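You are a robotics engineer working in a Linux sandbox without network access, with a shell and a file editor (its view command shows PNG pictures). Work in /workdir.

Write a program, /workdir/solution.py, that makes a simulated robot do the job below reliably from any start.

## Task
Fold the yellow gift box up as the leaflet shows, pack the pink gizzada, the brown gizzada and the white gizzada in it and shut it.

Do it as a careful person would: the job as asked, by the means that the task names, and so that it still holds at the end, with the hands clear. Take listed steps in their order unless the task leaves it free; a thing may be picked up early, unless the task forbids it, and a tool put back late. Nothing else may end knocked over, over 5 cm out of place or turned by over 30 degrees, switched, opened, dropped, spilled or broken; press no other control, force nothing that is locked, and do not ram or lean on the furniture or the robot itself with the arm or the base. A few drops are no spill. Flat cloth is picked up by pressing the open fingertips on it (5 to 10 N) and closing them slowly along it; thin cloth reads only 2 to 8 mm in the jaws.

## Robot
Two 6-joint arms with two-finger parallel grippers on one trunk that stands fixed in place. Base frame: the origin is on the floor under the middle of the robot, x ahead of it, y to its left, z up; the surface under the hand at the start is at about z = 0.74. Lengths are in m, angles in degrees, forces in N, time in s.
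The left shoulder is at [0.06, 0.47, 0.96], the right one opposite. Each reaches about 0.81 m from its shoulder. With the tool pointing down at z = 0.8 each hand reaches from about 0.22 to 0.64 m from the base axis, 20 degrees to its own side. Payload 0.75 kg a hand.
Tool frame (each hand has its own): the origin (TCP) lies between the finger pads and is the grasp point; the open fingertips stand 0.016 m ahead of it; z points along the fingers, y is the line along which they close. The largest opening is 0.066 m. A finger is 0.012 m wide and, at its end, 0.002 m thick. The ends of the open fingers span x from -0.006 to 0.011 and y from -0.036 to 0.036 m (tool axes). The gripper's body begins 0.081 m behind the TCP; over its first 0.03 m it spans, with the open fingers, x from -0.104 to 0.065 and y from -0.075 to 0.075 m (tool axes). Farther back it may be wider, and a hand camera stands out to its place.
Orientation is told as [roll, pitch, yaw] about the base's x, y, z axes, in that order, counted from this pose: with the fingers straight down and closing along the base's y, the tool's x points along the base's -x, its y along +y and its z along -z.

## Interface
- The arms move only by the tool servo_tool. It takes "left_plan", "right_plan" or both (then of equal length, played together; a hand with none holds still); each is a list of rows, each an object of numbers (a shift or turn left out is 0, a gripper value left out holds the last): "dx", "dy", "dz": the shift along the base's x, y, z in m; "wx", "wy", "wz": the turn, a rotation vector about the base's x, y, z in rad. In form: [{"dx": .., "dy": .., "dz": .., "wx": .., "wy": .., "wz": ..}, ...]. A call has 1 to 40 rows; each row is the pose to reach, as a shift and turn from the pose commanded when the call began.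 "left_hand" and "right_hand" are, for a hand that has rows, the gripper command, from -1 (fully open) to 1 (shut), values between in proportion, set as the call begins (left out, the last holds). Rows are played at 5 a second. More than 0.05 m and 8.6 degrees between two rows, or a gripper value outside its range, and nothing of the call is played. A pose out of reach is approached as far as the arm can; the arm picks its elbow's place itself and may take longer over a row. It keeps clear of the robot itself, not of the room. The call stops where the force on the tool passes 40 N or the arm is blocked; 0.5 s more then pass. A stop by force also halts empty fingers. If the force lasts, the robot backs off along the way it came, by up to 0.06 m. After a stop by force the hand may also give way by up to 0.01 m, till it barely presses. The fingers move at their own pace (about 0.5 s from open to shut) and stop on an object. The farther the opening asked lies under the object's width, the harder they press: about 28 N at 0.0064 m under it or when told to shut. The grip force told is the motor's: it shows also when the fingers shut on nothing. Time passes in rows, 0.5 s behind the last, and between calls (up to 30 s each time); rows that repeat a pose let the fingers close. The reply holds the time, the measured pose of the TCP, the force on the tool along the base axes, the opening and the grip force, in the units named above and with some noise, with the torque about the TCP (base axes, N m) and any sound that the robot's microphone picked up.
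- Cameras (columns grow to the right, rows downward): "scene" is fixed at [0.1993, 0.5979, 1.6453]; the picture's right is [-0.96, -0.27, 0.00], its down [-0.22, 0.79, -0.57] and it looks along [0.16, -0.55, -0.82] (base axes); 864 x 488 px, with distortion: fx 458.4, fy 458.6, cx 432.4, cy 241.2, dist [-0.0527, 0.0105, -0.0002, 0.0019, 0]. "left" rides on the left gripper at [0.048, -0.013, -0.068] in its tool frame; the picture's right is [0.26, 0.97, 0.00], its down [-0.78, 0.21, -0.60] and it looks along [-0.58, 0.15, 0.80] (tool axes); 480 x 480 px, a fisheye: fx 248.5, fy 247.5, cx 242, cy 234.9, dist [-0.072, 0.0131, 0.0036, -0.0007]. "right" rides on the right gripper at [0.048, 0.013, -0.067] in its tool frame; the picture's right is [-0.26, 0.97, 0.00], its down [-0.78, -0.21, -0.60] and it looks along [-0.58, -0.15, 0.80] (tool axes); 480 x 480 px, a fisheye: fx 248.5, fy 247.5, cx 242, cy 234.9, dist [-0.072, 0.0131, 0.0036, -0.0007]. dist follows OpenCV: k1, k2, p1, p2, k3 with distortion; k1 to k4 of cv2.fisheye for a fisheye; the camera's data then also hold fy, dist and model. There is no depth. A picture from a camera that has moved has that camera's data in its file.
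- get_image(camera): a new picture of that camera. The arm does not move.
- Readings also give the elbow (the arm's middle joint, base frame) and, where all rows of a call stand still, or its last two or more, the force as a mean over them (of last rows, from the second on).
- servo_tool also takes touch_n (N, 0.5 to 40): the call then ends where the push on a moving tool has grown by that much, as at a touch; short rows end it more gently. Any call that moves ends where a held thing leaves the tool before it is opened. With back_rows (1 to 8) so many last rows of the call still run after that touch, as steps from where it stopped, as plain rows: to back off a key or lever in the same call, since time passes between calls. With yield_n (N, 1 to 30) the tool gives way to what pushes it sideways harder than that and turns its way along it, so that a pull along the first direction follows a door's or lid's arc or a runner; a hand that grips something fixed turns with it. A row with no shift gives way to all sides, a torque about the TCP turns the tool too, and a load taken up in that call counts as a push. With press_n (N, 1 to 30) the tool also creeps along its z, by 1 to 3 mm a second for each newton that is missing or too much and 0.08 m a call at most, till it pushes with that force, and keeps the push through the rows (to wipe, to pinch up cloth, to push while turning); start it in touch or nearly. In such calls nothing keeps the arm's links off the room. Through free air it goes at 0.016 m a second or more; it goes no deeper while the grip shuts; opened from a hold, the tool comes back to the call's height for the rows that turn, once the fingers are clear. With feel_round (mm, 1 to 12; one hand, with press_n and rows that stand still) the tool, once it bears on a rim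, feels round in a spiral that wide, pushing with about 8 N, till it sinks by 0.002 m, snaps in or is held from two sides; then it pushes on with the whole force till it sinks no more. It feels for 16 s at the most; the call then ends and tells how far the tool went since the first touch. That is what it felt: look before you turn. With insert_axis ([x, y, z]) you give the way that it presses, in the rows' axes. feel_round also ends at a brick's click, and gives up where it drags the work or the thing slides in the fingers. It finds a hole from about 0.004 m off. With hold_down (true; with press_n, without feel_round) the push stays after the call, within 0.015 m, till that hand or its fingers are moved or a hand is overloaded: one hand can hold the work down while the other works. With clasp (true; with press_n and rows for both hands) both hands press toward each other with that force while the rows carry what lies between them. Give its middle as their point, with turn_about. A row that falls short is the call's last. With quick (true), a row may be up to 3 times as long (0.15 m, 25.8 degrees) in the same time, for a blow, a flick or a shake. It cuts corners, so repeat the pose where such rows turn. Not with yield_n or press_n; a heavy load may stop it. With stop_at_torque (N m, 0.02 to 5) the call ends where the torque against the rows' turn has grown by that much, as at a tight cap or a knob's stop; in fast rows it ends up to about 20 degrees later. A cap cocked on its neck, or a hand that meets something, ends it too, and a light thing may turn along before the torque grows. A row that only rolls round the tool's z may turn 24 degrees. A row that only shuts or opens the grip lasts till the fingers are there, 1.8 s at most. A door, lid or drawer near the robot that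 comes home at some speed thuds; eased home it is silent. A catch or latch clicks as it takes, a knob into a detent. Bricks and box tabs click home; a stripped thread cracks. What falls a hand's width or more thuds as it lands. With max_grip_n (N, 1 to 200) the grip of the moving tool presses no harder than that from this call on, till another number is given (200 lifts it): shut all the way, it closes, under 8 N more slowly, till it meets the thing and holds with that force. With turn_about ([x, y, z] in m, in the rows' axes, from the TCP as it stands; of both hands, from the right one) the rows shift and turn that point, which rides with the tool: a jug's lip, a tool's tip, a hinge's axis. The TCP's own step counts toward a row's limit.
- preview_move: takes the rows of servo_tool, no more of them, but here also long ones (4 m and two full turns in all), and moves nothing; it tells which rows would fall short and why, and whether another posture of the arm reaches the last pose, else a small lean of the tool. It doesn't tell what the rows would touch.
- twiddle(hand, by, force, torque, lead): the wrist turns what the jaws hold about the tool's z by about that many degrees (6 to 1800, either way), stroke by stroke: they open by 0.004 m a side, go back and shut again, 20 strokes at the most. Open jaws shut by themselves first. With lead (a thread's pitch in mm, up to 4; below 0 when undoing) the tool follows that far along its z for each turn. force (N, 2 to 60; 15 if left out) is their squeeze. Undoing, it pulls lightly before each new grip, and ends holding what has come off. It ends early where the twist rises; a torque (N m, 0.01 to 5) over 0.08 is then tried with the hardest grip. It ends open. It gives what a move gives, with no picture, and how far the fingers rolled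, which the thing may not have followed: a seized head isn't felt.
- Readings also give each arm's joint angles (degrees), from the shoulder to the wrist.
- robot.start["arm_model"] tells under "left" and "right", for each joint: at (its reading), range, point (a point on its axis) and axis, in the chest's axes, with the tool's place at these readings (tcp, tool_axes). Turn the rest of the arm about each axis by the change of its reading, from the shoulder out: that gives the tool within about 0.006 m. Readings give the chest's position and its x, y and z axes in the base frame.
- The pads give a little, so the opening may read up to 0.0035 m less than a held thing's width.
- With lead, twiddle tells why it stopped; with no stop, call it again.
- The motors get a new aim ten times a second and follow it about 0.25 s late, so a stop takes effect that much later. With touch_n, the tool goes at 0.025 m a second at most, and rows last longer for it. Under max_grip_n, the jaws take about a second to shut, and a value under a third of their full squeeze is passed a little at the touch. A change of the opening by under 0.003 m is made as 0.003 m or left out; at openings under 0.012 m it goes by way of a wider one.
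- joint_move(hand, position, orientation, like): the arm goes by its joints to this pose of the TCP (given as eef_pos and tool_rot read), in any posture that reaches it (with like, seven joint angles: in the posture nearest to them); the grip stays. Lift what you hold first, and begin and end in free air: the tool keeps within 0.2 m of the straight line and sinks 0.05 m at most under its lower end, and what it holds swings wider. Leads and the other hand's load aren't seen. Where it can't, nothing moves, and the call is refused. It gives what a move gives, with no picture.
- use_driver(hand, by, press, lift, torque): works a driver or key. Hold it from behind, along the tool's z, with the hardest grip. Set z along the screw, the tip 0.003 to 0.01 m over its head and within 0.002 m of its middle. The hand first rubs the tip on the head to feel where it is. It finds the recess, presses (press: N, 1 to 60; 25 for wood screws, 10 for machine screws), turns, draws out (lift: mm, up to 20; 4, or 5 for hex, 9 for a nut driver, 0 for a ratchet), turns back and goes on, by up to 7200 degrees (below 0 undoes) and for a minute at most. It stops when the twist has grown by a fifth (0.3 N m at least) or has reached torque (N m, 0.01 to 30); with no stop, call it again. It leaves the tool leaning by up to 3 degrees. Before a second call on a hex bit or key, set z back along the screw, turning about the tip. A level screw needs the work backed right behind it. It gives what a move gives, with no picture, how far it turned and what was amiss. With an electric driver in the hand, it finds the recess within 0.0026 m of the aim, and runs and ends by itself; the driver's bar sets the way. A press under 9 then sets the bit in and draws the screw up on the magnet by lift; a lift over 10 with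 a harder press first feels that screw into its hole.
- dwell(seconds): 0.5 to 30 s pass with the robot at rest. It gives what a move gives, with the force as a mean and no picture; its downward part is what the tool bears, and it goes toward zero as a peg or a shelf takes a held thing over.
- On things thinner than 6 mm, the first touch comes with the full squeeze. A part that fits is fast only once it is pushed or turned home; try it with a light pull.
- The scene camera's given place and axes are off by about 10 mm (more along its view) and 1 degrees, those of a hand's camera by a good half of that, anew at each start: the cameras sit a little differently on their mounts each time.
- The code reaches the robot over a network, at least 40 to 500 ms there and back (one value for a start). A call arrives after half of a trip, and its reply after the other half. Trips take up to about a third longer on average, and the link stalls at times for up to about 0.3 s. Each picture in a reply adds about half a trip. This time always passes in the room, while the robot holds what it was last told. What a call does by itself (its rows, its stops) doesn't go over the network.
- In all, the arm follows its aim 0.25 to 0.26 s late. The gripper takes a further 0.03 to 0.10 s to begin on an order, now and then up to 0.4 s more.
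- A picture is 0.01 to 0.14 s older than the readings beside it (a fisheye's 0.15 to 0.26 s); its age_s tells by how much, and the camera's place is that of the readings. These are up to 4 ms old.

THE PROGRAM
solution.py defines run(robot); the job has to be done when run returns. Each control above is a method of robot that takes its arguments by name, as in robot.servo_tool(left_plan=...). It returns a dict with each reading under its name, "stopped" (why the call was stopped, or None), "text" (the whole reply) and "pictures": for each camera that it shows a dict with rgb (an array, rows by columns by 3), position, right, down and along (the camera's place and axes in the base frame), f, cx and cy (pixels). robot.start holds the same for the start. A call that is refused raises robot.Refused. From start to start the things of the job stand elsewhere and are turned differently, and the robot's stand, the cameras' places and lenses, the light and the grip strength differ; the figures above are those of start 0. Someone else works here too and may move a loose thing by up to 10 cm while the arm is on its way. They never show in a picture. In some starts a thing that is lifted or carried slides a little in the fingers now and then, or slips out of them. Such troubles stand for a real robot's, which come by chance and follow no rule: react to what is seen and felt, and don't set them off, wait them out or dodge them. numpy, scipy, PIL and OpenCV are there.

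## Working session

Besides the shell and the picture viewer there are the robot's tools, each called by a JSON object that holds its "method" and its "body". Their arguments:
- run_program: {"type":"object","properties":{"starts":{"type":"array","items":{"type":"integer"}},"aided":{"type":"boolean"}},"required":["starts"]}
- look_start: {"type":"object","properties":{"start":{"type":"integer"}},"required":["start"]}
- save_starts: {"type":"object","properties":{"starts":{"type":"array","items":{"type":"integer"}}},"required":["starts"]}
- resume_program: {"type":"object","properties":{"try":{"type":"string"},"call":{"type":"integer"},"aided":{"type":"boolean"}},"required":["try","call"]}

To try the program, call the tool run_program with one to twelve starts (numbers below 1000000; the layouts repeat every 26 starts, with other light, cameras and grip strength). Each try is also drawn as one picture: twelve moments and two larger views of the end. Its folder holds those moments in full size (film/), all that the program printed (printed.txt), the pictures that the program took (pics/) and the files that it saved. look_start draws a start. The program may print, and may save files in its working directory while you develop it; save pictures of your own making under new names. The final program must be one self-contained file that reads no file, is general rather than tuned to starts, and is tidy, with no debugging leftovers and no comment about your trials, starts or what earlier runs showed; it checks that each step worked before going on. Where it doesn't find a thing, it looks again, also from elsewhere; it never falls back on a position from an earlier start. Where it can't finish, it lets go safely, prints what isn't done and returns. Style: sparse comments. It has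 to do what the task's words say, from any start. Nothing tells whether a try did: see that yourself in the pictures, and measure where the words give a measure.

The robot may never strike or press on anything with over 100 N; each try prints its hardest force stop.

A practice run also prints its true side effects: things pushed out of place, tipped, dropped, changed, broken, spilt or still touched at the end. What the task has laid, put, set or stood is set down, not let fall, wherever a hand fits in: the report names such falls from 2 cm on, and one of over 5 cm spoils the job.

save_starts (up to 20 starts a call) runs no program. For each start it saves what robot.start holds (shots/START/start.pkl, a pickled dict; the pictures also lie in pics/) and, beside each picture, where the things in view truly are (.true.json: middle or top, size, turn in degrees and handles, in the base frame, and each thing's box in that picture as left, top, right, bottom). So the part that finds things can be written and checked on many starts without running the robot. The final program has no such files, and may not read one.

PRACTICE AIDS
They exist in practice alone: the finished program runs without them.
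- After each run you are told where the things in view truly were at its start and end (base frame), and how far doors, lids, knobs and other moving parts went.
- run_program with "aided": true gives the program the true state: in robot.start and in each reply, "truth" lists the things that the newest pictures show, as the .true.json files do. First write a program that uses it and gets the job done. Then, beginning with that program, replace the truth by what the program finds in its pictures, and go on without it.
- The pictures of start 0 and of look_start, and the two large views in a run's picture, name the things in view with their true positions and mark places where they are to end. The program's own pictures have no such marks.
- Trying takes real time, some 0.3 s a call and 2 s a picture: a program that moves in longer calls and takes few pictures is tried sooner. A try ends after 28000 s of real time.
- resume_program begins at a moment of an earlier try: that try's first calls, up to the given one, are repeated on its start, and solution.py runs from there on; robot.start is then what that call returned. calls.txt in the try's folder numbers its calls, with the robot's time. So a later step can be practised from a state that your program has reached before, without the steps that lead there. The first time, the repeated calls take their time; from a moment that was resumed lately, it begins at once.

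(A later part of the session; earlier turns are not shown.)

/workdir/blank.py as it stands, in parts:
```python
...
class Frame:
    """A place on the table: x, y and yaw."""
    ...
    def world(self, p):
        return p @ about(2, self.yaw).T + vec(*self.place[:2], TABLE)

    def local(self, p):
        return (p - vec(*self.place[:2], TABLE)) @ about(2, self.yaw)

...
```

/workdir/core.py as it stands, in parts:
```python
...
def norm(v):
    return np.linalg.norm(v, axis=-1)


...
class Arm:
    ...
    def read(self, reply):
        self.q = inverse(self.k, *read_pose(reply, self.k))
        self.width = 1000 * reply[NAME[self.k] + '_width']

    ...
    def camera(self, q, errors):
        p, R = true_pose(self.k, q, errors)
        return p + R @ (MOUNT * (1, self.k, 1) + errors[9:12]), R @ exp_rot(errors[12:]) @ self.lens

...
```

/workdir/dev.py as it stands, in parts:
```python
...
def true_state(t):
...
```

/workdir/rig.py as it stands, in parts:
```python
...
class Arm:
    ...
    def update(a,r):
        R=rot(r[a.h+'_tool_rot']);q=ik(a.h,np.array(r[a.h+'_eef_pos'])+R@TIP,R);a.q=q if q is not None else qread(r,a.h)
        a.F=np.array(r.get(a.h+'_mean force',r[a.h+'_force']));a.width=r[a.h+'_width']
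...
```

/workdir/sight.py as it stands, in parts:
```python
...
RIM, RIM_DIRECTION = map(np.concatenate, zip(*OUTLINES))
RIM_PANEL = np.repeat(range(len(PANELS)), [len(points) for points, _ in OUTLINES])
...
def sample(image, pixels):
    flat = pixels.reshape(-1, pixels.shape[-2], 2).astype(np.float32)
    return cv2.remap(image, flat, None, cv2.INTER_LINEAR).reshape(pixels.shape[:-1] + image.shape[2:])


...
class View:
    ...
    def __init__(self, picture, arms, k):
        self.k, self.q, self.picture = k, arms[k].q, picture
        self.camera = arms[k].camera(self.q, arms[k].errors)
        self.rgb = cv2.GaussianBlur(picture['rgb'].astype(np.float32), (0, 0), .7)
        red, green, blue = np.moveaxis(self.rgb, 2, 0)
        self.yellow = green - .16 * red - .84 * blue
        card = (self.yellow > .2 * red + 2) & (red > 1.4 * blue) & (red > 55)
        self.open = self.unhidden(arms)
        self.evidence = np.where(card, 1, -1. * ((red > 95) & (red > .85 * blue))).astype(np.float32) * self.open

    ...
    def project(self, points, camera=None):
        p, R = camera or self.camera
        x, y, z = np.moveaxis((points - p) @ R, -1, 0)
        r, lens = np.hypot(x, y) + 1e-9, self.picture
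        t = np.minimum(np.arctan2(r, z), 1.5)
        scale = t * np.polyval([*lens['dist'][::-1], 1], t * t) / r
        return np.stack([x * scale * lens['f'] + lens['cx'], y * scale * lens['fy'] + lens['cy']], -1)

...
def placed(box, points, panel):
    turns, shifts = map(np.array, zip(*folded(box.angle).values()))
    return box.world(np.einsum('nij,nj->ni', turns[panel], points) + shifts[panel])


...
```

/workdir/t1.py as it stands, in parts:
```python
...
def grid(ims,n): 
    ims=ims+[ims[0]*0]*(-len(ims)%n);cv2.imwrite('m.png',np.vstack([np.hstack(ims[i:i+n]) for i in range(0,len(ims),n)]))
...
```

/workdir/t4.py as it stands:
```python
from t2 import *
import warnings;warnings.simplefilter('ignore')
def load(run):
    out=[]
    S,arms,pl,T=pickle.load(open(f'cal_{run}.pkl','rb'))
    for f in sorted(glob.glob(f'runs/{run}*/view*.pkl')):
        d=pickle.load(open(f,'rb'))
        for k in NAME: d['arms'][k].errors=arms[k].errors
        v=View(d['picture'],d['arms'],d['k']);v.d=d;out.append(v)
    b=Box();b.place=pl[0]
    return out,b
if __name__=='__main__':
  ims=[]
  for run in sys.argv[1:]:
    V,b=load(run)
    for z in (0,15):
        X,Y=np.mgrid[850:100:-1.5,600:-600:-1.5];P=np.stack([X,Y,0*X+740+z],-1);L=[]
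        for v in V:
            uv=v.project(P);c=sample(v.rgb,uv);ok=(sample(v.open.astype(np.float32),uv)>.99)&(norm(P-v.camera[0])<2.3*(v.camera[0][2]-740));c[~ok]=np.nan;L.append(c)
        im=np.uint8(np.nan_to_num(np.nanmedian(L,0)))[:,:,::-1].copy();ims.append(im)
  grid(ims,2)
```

View /workdir/m.png

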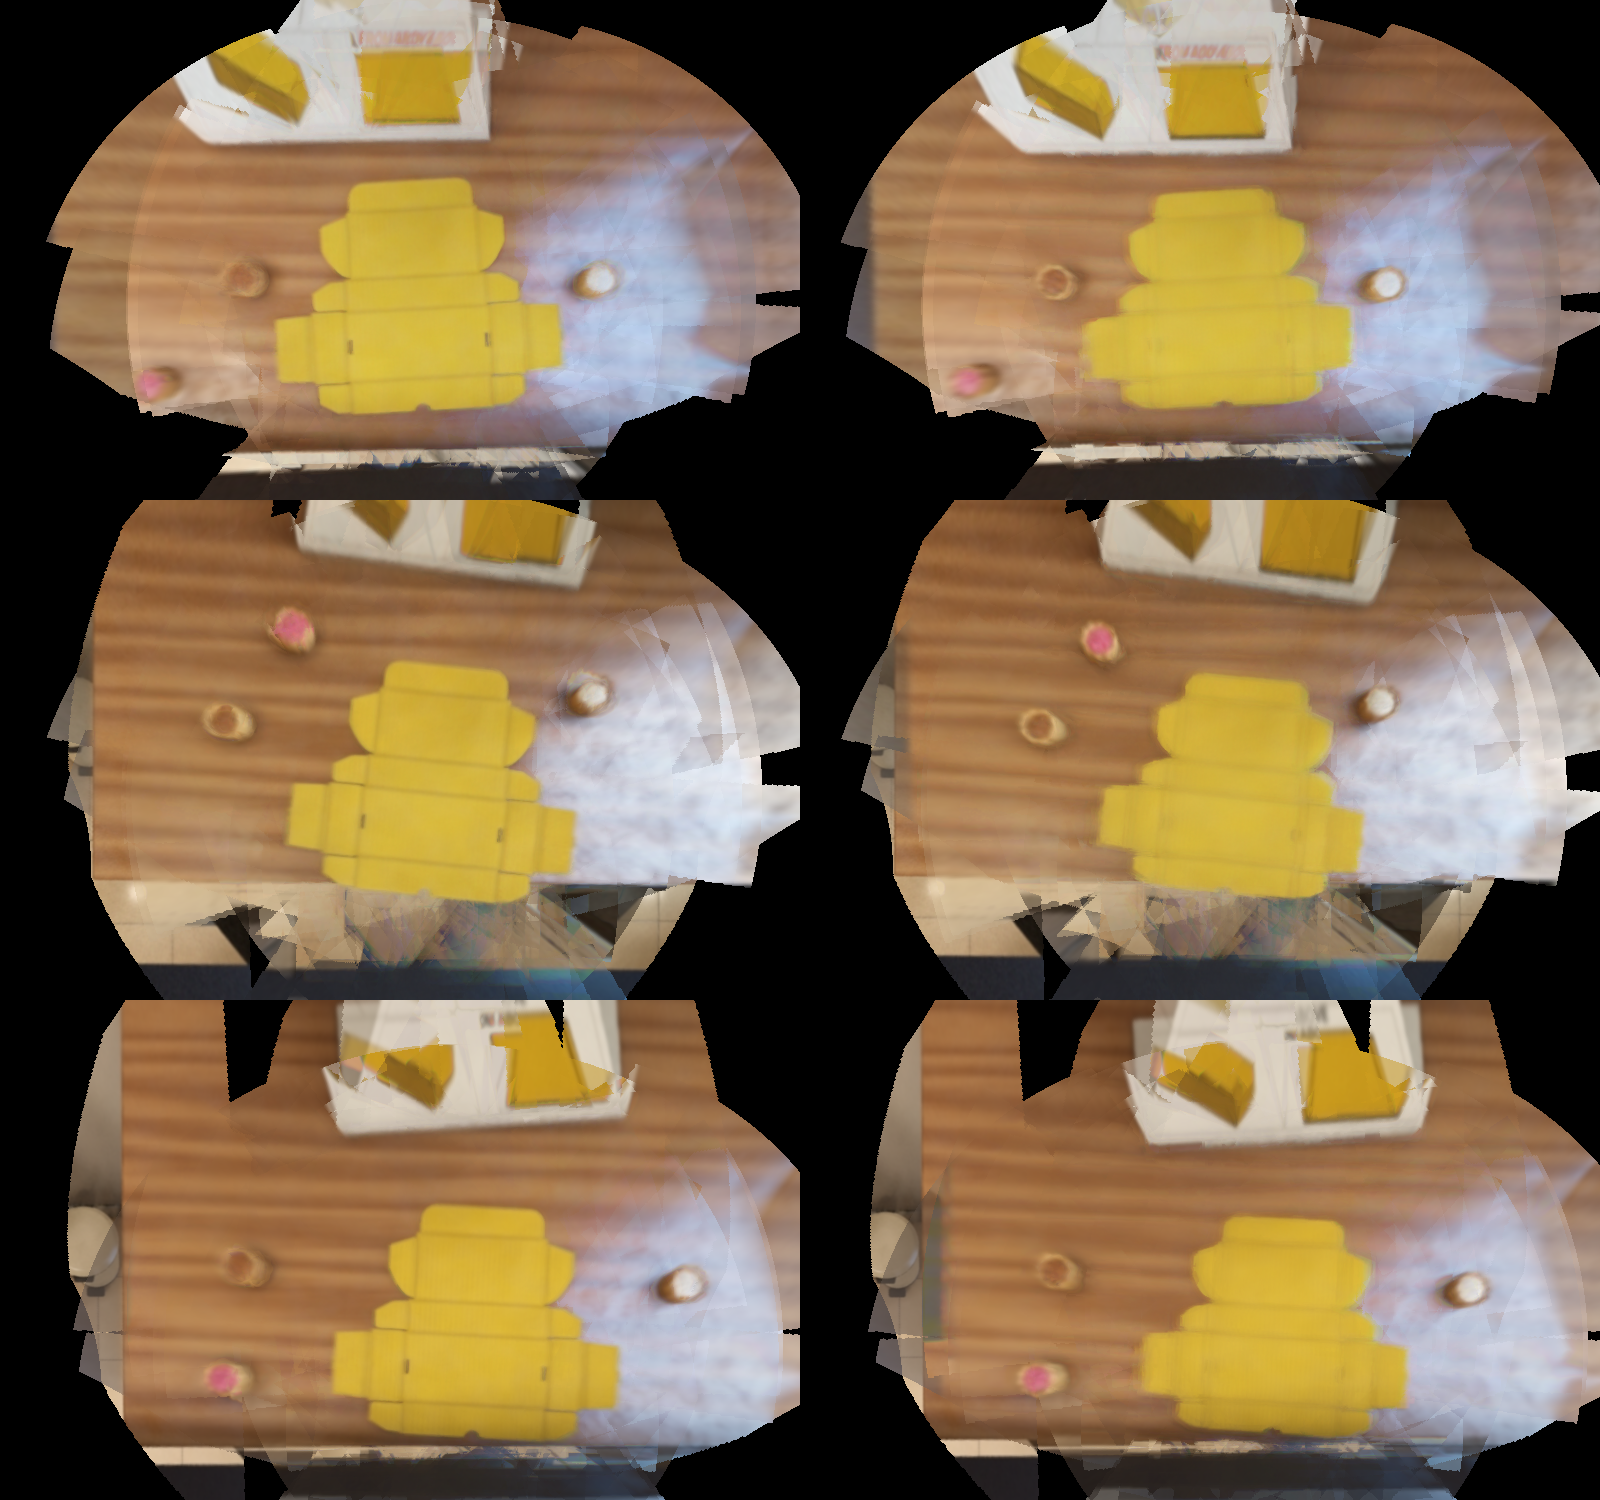

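```bash
cd /workdir && python3 - <<'E'
s=open('sight.py').read()
s=s.replace("""        self.yellow = green - .16 * red - .84 * blue
        card = (self.yellow > .2 * red + 2) & (red > 1.4 * blue) & (red > 55)
""","""        self.yellow = green - (red + 2 * blue) / 3
        card = (self.yellow > .17 * red + 1) & (red > 1.4 * blue) & (red > 55)
""")
open('sight.py','w').write(s)
E
python3 t2.py 061 062_start5 062_start8 | grep "rms\|touch"; cat > t5.py <<'E'
from t4 import *
ims=[]
for run in ('061','062_start5','062_start8'):
    V,b=load(run);x,_,_,G=true_state(V[0].d['truth']);G.update(true_state(V[1].d['truth'])[3]);fr=Frame(*x)
    for n,g in G.items():
        c=b.world(fr.local(g));X,Y=np.mgrid[45:-45:-.6,45:-45:-.6];P=np.stack([X+c[0],Y+c[1],0*X+757],-1)
        W=[v for v in V if sample(v.open.astype(np.float32),v.project(P[50:100,50:100])).mean()>.99]
        W.sort(key=lambda v:norm(v.camera[0][:2]-c[:2])/(v.camera[0][2]-740))
        row=[np.uint8(sample(v.picture['rgb'],v.project(P)))[:,:,::-1].copy() for v in W[:11]]
        row+=[row[0]*0]*(11-len(row))
        for im in row: cv2.circle(im,(75,75),1,(0,255,0))
        ims+=row
grid(ims,11)
E
python3 t5.py
```

```text
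touch [3.1 4.1 3.5 2.8 3.1 4.3 5.  3.8 6.8 5.5]
rms [0.6 0.7 0.5 1.2 1.1 0.9 1.  1.2 0.8 2.  1.9 1.5]
touch [3.6 3.9 4.6 3.4 3.3 1.8 2.5 3.  1.7 2.1]
rms [0.8 0.7 0.6 1.1 1.2 0.7 1.1 1.  0.9 1.6 1.7 1.3]
touch [3.  3.4 3.7 3.  3.4 2.3 2.6 3.3 2.6]
rms [0.5 0.5 0.7 0.8 1.  0.5 1.3 1.1 1.1 1.7 2.  1.3]
```

View /workdir/m.png

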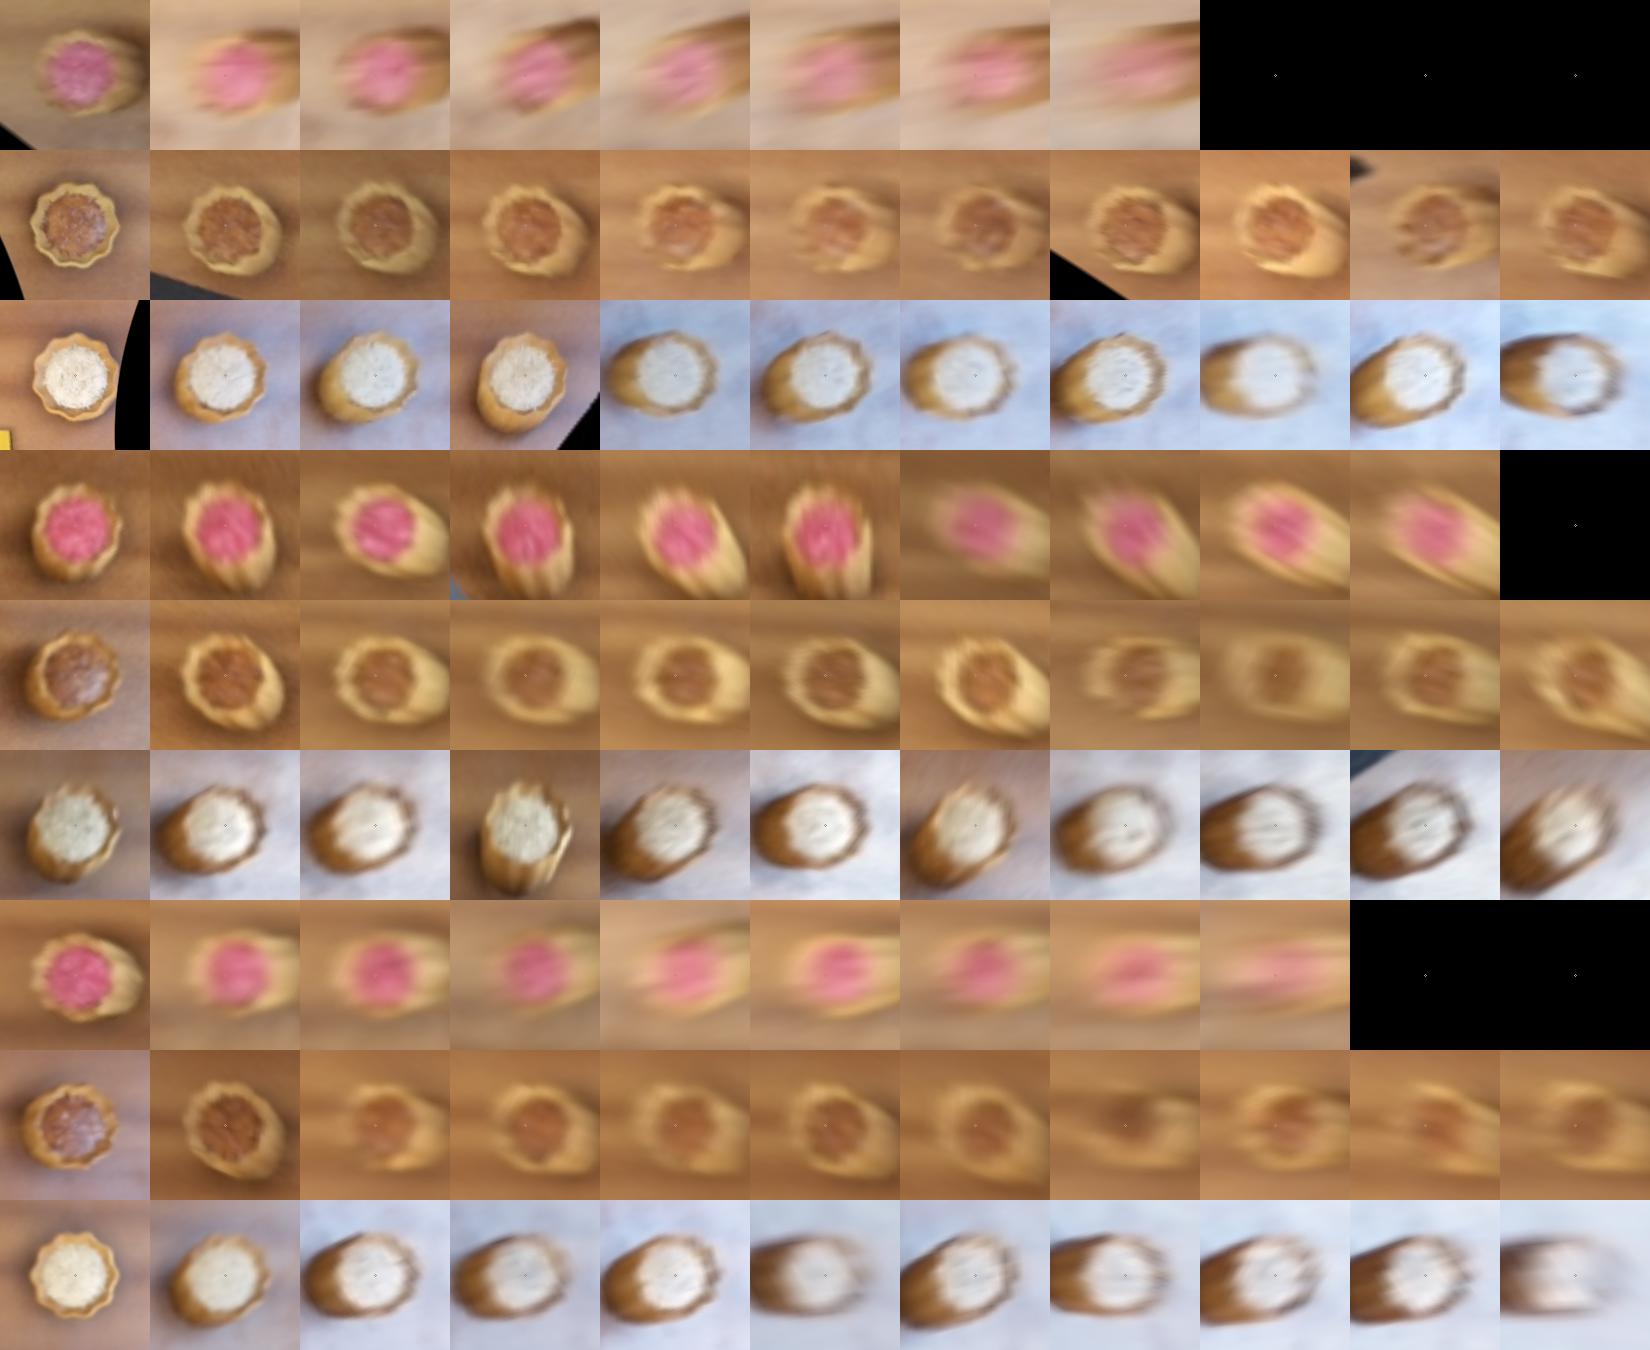

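```bash
cd /workdir && cat >> sight.py <<'E'


# ---------------------------------------------------------------- the table and what else is on it

CAKES = 'pink', 'brown', 'white'
CAKE_TOP = 15.5


def grid(low, high, step, height):
    x, y = np.mgrid[low[0]:high[0]:step, low[1]:high[1]:step]
    return np.stack([x, y, np.full(x.shape, TABLE + height)], -1)


def plan_view(view, points, slant):
    """The picture's colours at points of a level plane, and where it shows them no more aslant than slant."""
    pixels, ray = view.project(points), view.camera[0] - points
    return sample(view.rgb, pixels), (sample(255 * view.open, pixels) > 250) & (ray[..., 2] > cos(slant) * norm(ray))


def yellowness(rgb):
    return rgb @ vec(-1 / 3, 1, -2 / 3) / (rgb[..., 0] + 20)


def find_cakes(views, low=(170, -560), high=(780, 560), step=2., height=0):
    """The gizzadas' middles by colour: each is a filling with a yellower crust all round it."""
    points = grid(low, high, step, height + CAKE_TOP)
    total, count, colour = np.zeros(points.shape[:2]), np.full(points.shape[:2], 1e-3), np.zeros(points.shape)
    disc = cv2.getStructuringElement(cv2.MORPH_ELLIPSE, (int(20 / step) * 2 + 1,) * 2)
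    for view in views:
        rgb, seen = plan_view(view, points, 56)
        tint = cv2.GaussianBlur(yellowness(rgb), (0, 0), 1.3 / step)
        at = lambda r, a: cv2.warpAffine(tint, vec((1, 0, r * cos(a) / step), (0, 1, r * sin(a) / step)), tint.shape[::-1])
        rise = np.sort([np.clip(at(21.5, a) - at(14.5, a), -.05, .1) for a in range(0, 360, 24)], axis=0)
        weight = cv2.erode(seen.astype(np.uint8), disc, borderValue=0) / norm(view.camera[0] - points) ** 2 * 1e5
        total += weight * rise[1:9].mean(0)
        count += weight
        colour += weight[..., None] * cv2.GaussianBlur(rgb, (0, 0), 6 / step)
    score, cakes = cv2.GaussianBlur(total / count, (0, 0), 1.5 / step), {}
    while score.max() > .018 and len(cakes) < len(CAKES):
        at = np.unravel_index(score.argmax(), score.shape)
        distance, rgb = norm(points - points[at]), colour[at] / count[at]
        peak = np.maximum(score - .7 * score[at], 0) * (distance < 10)
        name = 'white' if rgb[1] > .82 * rgb[0] else 'pink' if yellowness(rgb) < -.12 else 'brown'
        print('   cake', name, round(score[at], 3), points[at], rgb.round(), round(yellowness(rgb), 2))
        cakes.setdefault(name, np.tensordot(peak, points[..., :2], 2) / peak.sum())
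        score[distance < 40] = 0
    print('   rest', round(score.max(), 3))
    return cakes


def survey_table(views, box):
    """The x of the table's near edge, and points that the leaflet stands on or over."""
    points = grid((120, -420), (860, 420), 4., 0)
    votes = np.zeros((4, *points.shape[:2]))
    for view in views:
        rgb, seen = plan_view(view, points, 68)
        (red, green, blue), card = np.moveaxis(rgb, 2, 0), sample(view.evidence, view.project(points)) > .5
        votes += np.array([np.ones_like(seen), card, ~card & (green < .76 * red) & (red > 70), (green > .84 * red) & (red > 90)]) * seen
    seen, (card, wood, white) = votes[0] > 0, votes[1:] > votes[0] / 2
    blank = np.zeros(seen.shape, np.uint8)
    blank[tuple(np.clip((placed(box, RIM, RIM_PANEL) - points[0, 0])[:, :2] / 4, 0, np.array(seen.shape) - 1).astype(int).T)] = 1
    cv2.fillConvexPoly(blank, cv2.convexHull(cv2.findNonZero(blank)), 1)
    bare = seen & (cv2.dilate(blank, np.ones((5, 5))) == 0)
    share = (wood & bare).sum(1) / (bare.sum(1) + 1)
    edge = points[np.flatnonzero((share < .2) & (points[:, 0, 0] < 400)).max(initial=0), 0, 0] + 2
    drawings = cv2.morphologyEx((card & bare & (points[..., 0] > 480)).astype(np.uint8), cv2.MORPH_OPEN, np.ones((5, 5)))
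    near = cv2.distanceTransform(1 - drawings, cv2.DIST_L2, 3) < 20
    sheet = cv2.morphologyEx((near & bare & (white | card)).astype(np.uint8), cv2.MORPH_OPEN, np.ones((3, 3)))
    return edge, points[::2, ::2][sheet[::2, ::2] > 0][:, :2]
E
cat > t6.py <<'E'
from t4 import *
for run in sys.argv[1:]:
    V,b=load(run);x,_,_,G=true_state(V[0].d['truth']);G.update(true_state(V[1].d['truth'])[3]);fr=Frame(*x)
    G={n:b.world(fr.local(g))[:2] for n,g in G.items()}
    t=time.time();e,L=survey_table(V,b);print(run,'edge',e,'leaf',L.min(0),L.max(0),len(L),round(time.time()-t,1))
    for W in (V,V[:2]+V[-2:],V[:2]):
        t=time.time();C=find_cakes(W);print(len(W),{n:C[n]-G[n] for n in C},round(time.time()-t,1))
E
python3 t6.py 061 062_start5 062_start8
```

```text
061 edge 374.0 leaf [ 640. -132.] [856. 364.] 1494 0.2
   cake brown 0.043 [428.  220.  755.5] [153. 105.  76.] 0.02
   cake white 0.029 [ 424.  -280.   755.5] [217. 211. 204.] 0.01
   cake white 0.019 [ 282.  -198.   755.5] [169. 147. 147.] -0.04
   rest 0.013
30 {'brown': array([-0.3, -0.6]), 'white': array([-0.8,  1. ])} 1.7
   cake brown 0.055 [430.  222.  755.5] [160. 112.  85.] 0.01
   cake brown 0.026 [270.  140.  755.5] [172. 138. 113.] 0.03
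   cake brown 0.025 [436.  114.  755.5] [168. 132. 111.] 0.01
   cake white 0.021 [ 406.  -168.   755.5] [190. 188. 193.] -0.02
   cake brown 0.02 [392.  148.  755.5] [168. 129. 107.] 0.01
   rest 0.016
4 {'brown': array([0.3, 1.1]), 'white': array([-18.2, 112.5])} 0.3
   cake brown 0.055 [430.  222.  755.5] [160. 112.  85.] 0.01
   cake brown 0.026 [270.  140.  755.5] [172. 138. 113.] 0.03
   cake brown 0.025 [436.  114.  755.5] [168. 132. 111.] 0.01
   cake white 0.021 [ 406.  -168.   755.5] [190. 188. 193.] -0.02
   cake brown 0.02 [392.  148.  755.5] [168. 129. 107.] 0.01
   cake white 0.019 [ 450.  -156.   755.5] [175. 145. 130.] 0.0
   rest 0.016
2 {'brown': array([0.3, 1.1]), 'white': array([-18.2, 112.5])} 0.2
062_start5 edge 382.0 leaf [ 720. -300.] [856. 140.] 698 0.1
   cake pink 0.1 [640.  150.  755.5] [213. 108. 125.] -0.2
   cake brown 0.047 [512.  242.  755.5] [156. 107.  80.] 0.01
   rest 0.016
32 {'pink': array([-1.3, -1.4]), 'brown': array([-0.1, -0.8])} 1.8
   cake pink 0.1 [640.  150.  755.5] [213. 108. 125.] -0.2
   cake brown 0.056 [512.  242.  755.5] [157. 116. 100.] -0.01
   cake brown 0.027 [ 404.  -230.   755.5] [140. 103.  69.] 0.06
   cake white 0.026 [244.  112.  755.5] [55. 62. 74.] -0.08
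   rest 0.023
4 {'pink': array([-1.1, -1.3]), 'brown': array([ 0.5, -0.9]), 'white': array([-302.4,  382.6])} 0.2
   cake pink 0.1 [640.  150.  755.5] [213. 108. 125.] -0.2
   cake white 0.026 [244.  112.  755.5] [55. 62. 74.] -0.08
   cake brown 0.022 [ 450.  -190.   755.5] [159. 122.  94.] 0.04
   rest 0.02
2 {'pink': array([-1.1, -1.3]), 'white': array([-302.4,  382.6]), 'brown': array([ -61.2, -433.3])} 0.1
062_start8 edge 182.0 leaf [ 656. -340.] [856. 100.] 1046 0.1
   cake pink 0.1 [280.  246.  755.5] [203. 102. 124.] -0.22
   cake brown 0.055 [444.  220.  755.5] [150. 104.  86.] -0.02
   rest 0.018
32 {'pink': array([-0.9, -0.4]), 'brown': array([-0.2,  0.3])} 1.7
   cake brown 0.073 [444.  222.  755.5] [159. 117. 110.] -0.05
   cake brown 0.027 [ 230.  -284.   755.5] [126.  84.  51.] 0.06
   cake brown 0.024 [ 352.  -288.   755.5] [170. 121.  78.] 0.06
   cake brown 0.021 [248.   66.  755.5] [139. 101.  79.] 0.01
   cake white 0.02 [ 416.  -404.   755.5] [230. 220. 200.] 0.04
   cake brown 0.02 [ 398.  -256.   755.5] [177. 129.  82.] 0.08
   cake brown 0.02 [410.   20.  755.5] [160. 123. 102.] 0.01
   rest 0.014
4 {'brown': array([-0.2,  1.3]), 'white': array([0. , 0.4])} 0.3
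   cake brown 0.021 [248.   66.  755.5] [139. 101.  79.] 0.01
   cake brown 0.02 [410.   20.  755.5] [160. 123. 102.] 0.01
   cake brown 0.019 [368.   58.  755.5] [162. 125. 104.] 0.01
   rest 0.012
2 {'brown': array([-195.6, -155.2])} 0.1
```

```bash
cd /workdir && ls && wc -l *.py && cat core.py
```

```text
__pycache__
blank.py
cal_061.pkl
cal_062_start5.pkl
cal_062_start8.pkl
cam.py
core.py
d.sh
dev.py
eyes.py
fit22.pkl
geo.py
kin.py
lib.py
m.png
mont.py
old
ops.py
p.sh
pics
rig.py
runs
shots
sight.py
solution.py
start0
t1.py
t2.py
t3.py
t4.py
t5.py
t6.py
tab.py
vis.py
   86 blank.py
   24 cam.py
  279 core.py
  146 dev.py
   66 eyes.py
   96 geo.py
   40 kin.py
   77 lib.py
   20 mont.py
  407 ops.py
   84 rig.py
  287 sight.py
   14 solution.py
   26 t1.py
   28 t2.py
   28 t3.py
   21 t4.py
   13 t5.py
    7 t6.py
   18 tab.py
   48 vis.py
 1815 total
from collections import namedtuple

import cv2
import numpy as np
from scipy.optimize import least_squares
from scipy.spatial.transform import Rotation

LEFT, RIGHT = -1, 1
NAME = {LEFT: 'left', RIGHT: 'right'}
TABLE = 740.
ZERO = np.zeros(3)


class Trouble(Exception):
    pass


class Slipped(Trouble):
    pass


# ---------------------------------------------------------------- geometry (mm, degrees, N)

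def vec(*v):
    return np.array(v, float)


def norm(v):
    return np.linalg.norm(v, axis=-1)


def sin(a):
    return np.sin(np.radians(a))


def cos(a):
    return np.cos(np.radians(a))


def wrap(a):
    return (a + 180) % 360 - 180


def about(axis, a):
    c, s, i, j = cos(a), sin(a), (axis + 1) % 3, (axis + 2) % 3
    R = np.eye(3)
    R[i, i], R[i, j], R[j, i], R[j, j] = c, -s, s, c
    return R


def exp_rot(v):
    return Rotation.from_rotvec(np.radians(v)).as_matrix()


def log_rot(R):
    return np.degrees(Rotation.from_matrix(R).as_rotvec())


# ---------------------------------------------------------------- arms

DOWN = np.diag([-1., 1, -1])
FLANGE = np.array([[0, 0, 1.], [0, 1, 0], [-1, 0, 0]])
TIP, MOUNT = vec(2.5, 0, 16), vec(44.8, 12.8, -83.2)
UPPER, FORE, HAND = vec(60, 0, 300), 300., 199.7
LIMITS = np.array([[-175, -100, 4, -175, 6, -175], [175, 69, 175, 175, 124, 175]])
STIFFNESS = np.radians([80, 230, 200, 40, 70, 20]) * 1000
SAG = vec(0, .155, .15, .4, .4, 0)
FRICTION, FRICTION_BY_LOAD = vec(.27, .17, .44, .18, .17, .25), vec(0, .068, 0, 0, 0, 0)

# a pose of the fingertips, with the force and moment that they are to exert there
Way = namedtuple('Way', 'p R force moment', defaults=(ZERO, ZERO))


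def shoulder(k):
    return vec(60, -470 * k, 960)


def chain(k, q):
    p, R, axes, joints = shoulder(k), np.eye(3), [], []
    links = (ZERO, UPPER, (FORE, 0, 0), ZERO, ZERO, (HAND, 0, 0))
    for axis, sign, angle, link in zip((2, 1, 1, 0, 1, 0), (k, 1, 1, k, 1, k), q - vec(0, 0, 90, 0, 0, 0), links):
        axes.append(R[:, axis] * sign)
        joints.append(p)
        R = R @ about(axis, sign * angle)
        p = p + R @ link
    R = R @ FLANGE
    return p + R @ TIP, R, np.array(axes), np.array(joints)


def inverse(k, p, R):
    w = p - R @ TIP - HAND * R[:, 2] - shoulder(k)
    r, d, upper = norm(w[:2]), norm(w), norm(UPPER)
    bend = np.arccos(np.clip((upper ** 2 + d * d - FORE ** 2) / (2 * upper * d), -1, 1))
    u = np.pi / 2 - np.arctan2(w[2], r) - bend
    swing, dip = np.degrees([np.arctan2(w[1], w[0]), np.arctan2(upper * np.cos(u) - w[2], r - upper * np.sin(u))])
    lift = np.degrees(u - np.arctan2(UPPER[0], UPPER[2]))
    M = (about(2, swing) @ about(1, dip)).T @ R @ FLANGE.T
    a, b, c = np.degrees([np.arctan2(M[1, 0], -M[2, 0]), np.arccos(np.clip(M[0, 0], -1, 1)), np.arctan2(M[0, 1], M[0, 2])])
    return vec(k * swing, lift, dip - lift + 90, k * a, b, k * c)


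def gravity_load(R, axes, joints):
    fore = (joints[3] - joints[2]) / FORE
    mass = vec(0, .8, .32, .41, .12, .75)
    centre = np.array([joints[0], joints[1] + .65 * (joints[2] - joints[1]), joints[2] + 100 * fore,
                       joints[2] + 250 * fore, joints[3] + 40 * R[:, 2], joints[3] + R @ (-12, 0, 110)])
    lever = np.array([mass[j:] @ (centre[j:] - joints[j]) for j in range(6)])
    return (np.cross(lever, (0, 0, -9.81e-3)) * axes).sum(1)


def read_pose(reply, k):
    R = Rotation.from_euler('xyz', reply[NAME[k] + '_tool_rot'], degrees=True).as_matrix() @ DOWN
    return 1000 * vec(*reply[NAME[k] + '_eef_pos']) + R @ TIP, R


def true_pose(k, q, errors):
    """Pose of the fingertips at joint readings q; errors: 6 joint zeros, 3 of the base, 6 of the camera's mount."""
    p, R = chain(k, q + errors[:6])[:2]
    return p + errors[6:9], R


def picture_axes(picture):
    return Rotation.from_matrix(np.column_stack([picture[axis] for axis in ('right', 'down', 'along')])).as_matrix()


class Arm:
    droop = trim = np.zeros(6)

    def __init__(self, k, reply):
        self.k, self.errors = k, np.zeros(15)
        self.lens = read_pose(reply, k)[1].T @ picture_axes(reply['pictures'][NAME[k]])
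        self.read(reply)
        self.forget()

    def read(self, reply):
        self.q = inverse(self.k, *read_pose(reply, self.k))
        self.width = 1000 * reply[NAME[self.k] + '_width']

    def forget(self):
        self.goal, self.heading = self.q, np.zeros(6)
        self.command = self.aim(self.pose())

    def pose(self):
        return Way(*true_pose(self.k, self.q, self.errors))

    def camera(self, q, errors):
        p, R = true_pose(self.k, q, errors)
        return p + R @ (MOUNT * (1, self.k, 1) + errors[9:12]), R @ exp_rot(errors[12:]) @ self.lens

    def fingertip(self, finger):
        """Lowest corner of a fingertip; finger is 1 or -1 along the closing line, mirrored for the left hand."""
        p, R = self.pose()[:2]
        return p + R @ (-6 * np.sign(R[2, 0]), self.k * finger * self.width / 2, 0)

    def target(self):
        return Way(*true_pose(self.k, self.goal, self.errors), *self.load)

    def solve(self, way):
        return inverse(self.k, way.p - self.errors[6:9], way.R) - self.errors[:6]

    def reaches(self, way, margin=0):
        q = self.solve(way)
        return (q > LIMITS[0] + margin).all() and (q < LIMITS[1] - margin).all()

    def prepare(self, way, firm):
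        """Unless the hand is to press on something, joints that have stuck off their goal set out from where they are."""
        self.trim = np.clip(self.trim + .7 * (self.goal - self.q), -2, 2) * firm
        if norm(way.force) < 1 and not firm:
            self.goal = np.where(abs(self.q - self.goal) > .2, self.q, self.goal)

    def aim(self, way):
        """The pose to command so that the soft joints come to rest at way and exert its force."""
        q = self.solve(way)
        self.heading = np.clip(self.heading + (q - self.goal) / .1, -1, 1)
        self.goal, self.load = q, way[2:]
        p, R, axes, joints = chain(self.k, q)
        weight = gravity_load(R, axes, joints)
        torque = np.cross(axes, p - joints) @ way.force + axes @ way.moment
        slack = self.heading * (FRICTION + FRICTION_BY_LOAD * abs(weight))
        return chain(self.k, q + slack + self.droop + self.trim - SAG * weight + torque / STIFFNESS)[:2]

    def swing(self, a, b):
        """Ways along the line from a to b, turned as by even motion of the joints, which keeps the wrist in range."""
        qa, qb = self.solve(a), self.solve(b)
        steps = np.linspace(0, 1, 3 + int(abs(qb - qa).max() / 12))[1:]
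        return [Way(a.p + (b.p - a.p) * t, true_pose(self.k, qa + (qb - qa) * t, self.errors)[1]) for t in steps]


def between(a, b, t):
    mix = lambda u, v: u + (v - u) * t
    return Way(mix(a.p, b.p), exp_rot(log_rot(b.R @ a.R.T) * t) @ a.R, mix(a.force, b.force), mix(a.moment, b.moment))


class Rig:
    def __init__(self, robot):
        self.robot, self.reply = robot, robot.start
        self.arm = {k: Arm(k, robot.start) for k in NAME}
        self.clicks = 0

    def take(self, reply):
        self.reply = reply
        self.clicks += 'click' in reply['text']
        for arm in self.arm.values():
            arm.read(reply)

    def synchronise(self):
        """Rows count from the commanded pose, which is known only after an absolute move."""
        for k, arm in self.arm.items():
            arm.forget()
            now = arm.pose()
            p, R = arm.aim(Way(now.p + (0, 0, 5), now.R))
            rpy = Rotation.from_matrix(R @ DOWN).as_euler('xyz', degrees=True)
            self.take(self.robot.joint_move(hand=NAME[k], position=list((p - R @ TIP) / 1000), orientation=list(rpy)))
            arm.command = p, R

    def move(self, paths, speed=120, turn=35, rest=0, opening=None, grip=None, firm=()):
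        """Plays each hand's way or list of ways; opening (mm) goes to all the hands that move, or by hand.

        The hands in firm make up for what they fell short by in their last move."""
        legs, ends = {}, {}
        for k, path in paths.items():
            legs[k] = [self.arm[k].target()] + (path if isinstance(path, list) else [path])
            ends[k] = np.cumsum([0] + [max(norm(b.p - a.p) / speed, norm(log_rot(b.R @ a.R.T)) / turn,
                                           norm(b.force - a.force) / 25, 1e-3) for a, b in zip(legs[k], legs[k][1:])])
        n = int(np.ceil(5 * max(t[-1] for t in ends.values())))
        ways = {}
        for k, leg in legs.items():
            at = np.interp(np.linspace(0, ends[k][-1], n + 1)[1:-1], ends[k], range(len(leg)))
            ways[k] = [between(leg[int(t)], leg[int(t) + 1], t % 1) for t in at] + leg[-1:]
        for k in ways:
            if not all(self.arm[k].reaches(w) for w in ways[k]):
                raise Trouble(f'the {NAME[k]} hand cannot reach there')
        for k in ways:
            self.arm[k].prepare(ways[k][0], k in firm)
        rows = {k: [self.arm[k].aim(w) for w in ways[k] + ways[k][-1:] * rest] for k in ways}
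        rows = self.refine(rows)
        options = {} if grip is None else {'max_grip_n': grip}
        if opening is not None:
            for k, width in (opening if isinstance(opening, dict) else dict.fromkeys(rows, opening)).items():
                options[NAME[k] + '_hand'] = float(np.clip(1 - width / 33, -1, 1))
        for i in range(0, max(map(len, rows.values())), 40):
            self.play({k: x[i:i + 40] for k, x in rows.items()}, dict(options))

    def refine(self, rows):
        """Splits the steps that are too long for one row."""
        steps = {k: [Way(*pose) for pose in [self.arm[k].command] + rows[k]] for k in rows}
        steps = {k: list(zip(w, w[1:])) for k, w in steps.items()}
        parts = np.max([[1 + int(max(norm(log_rot(b.R @ a.R.T)) / 8.3, norm(b.p - a.p) / 46)) for a, b in s]
                        for s in steps.values()], axis=0)
        return {k: [between(a, b, (i + 1) / n)[:2] for (a, b), n in zip(s, parts) for i in range(n)] for k, s in steps.items()}

    def play(self, rows, options):
        for k, poses in rows.items():
            p0, R0 = self.arm[k].command
            steps = [np.r_[(p - R @ TIP - p0 + R0 @ TIP) / 1000, np.radians(log_rot(R @ R0.T))] for p, R in poses]
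            options[NAME[k] + '_plan'] = [dict(zip(('dx', 'dy', 'dz', 'wx', 'wy', 'wz'), s.tolist())) for s in steps]
            self.arm[k].command = poses[-1]
        self.take(self.robot.servo_tool(**options))
        if self.reply['stopped'] or 'out of reach' in self.reply['text']:
            for arm in self.arm.values():
                arm.forget()
            why = self.reply['stopped'] or 'out of reach'
            raise (Slipped if 'left the tool' in why else Trouble)(f'a move was cut short ({why})')

    def travel(self, goals, over, opening=None):
        """Goes up to a height over the table, across, and down to each hand's way."""
        paths = {}
        for k, goal in goals.items():
            a, b = (Way(vec(*w.p[:2], max(w.p[2], TABLE + over)), w.R) for w in (self.arm[k].target(), goal))
            paths[k] = [a] + self.arm[k].swing(a, b) + [goal]
        self.move(paths, speed=150, turn=36, opening=opening, grip=None if opening is None else 200)
        for arm in map(self.arm.get, goals):
            arm.droop = arm.droop + .3 * np.clip(arm.goal - arm.q, -.5, .5) * (SAG > 0)

    def jaws(self, hands, opening, grip=None, rest=3):
        self.move({k: self.arm[k].target() for k in hands}, opening=opening, grip=grip, rest=rest)

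    def wait(self, seconds):
        self.take(self.robot.dwell(seconds=seconds))
```

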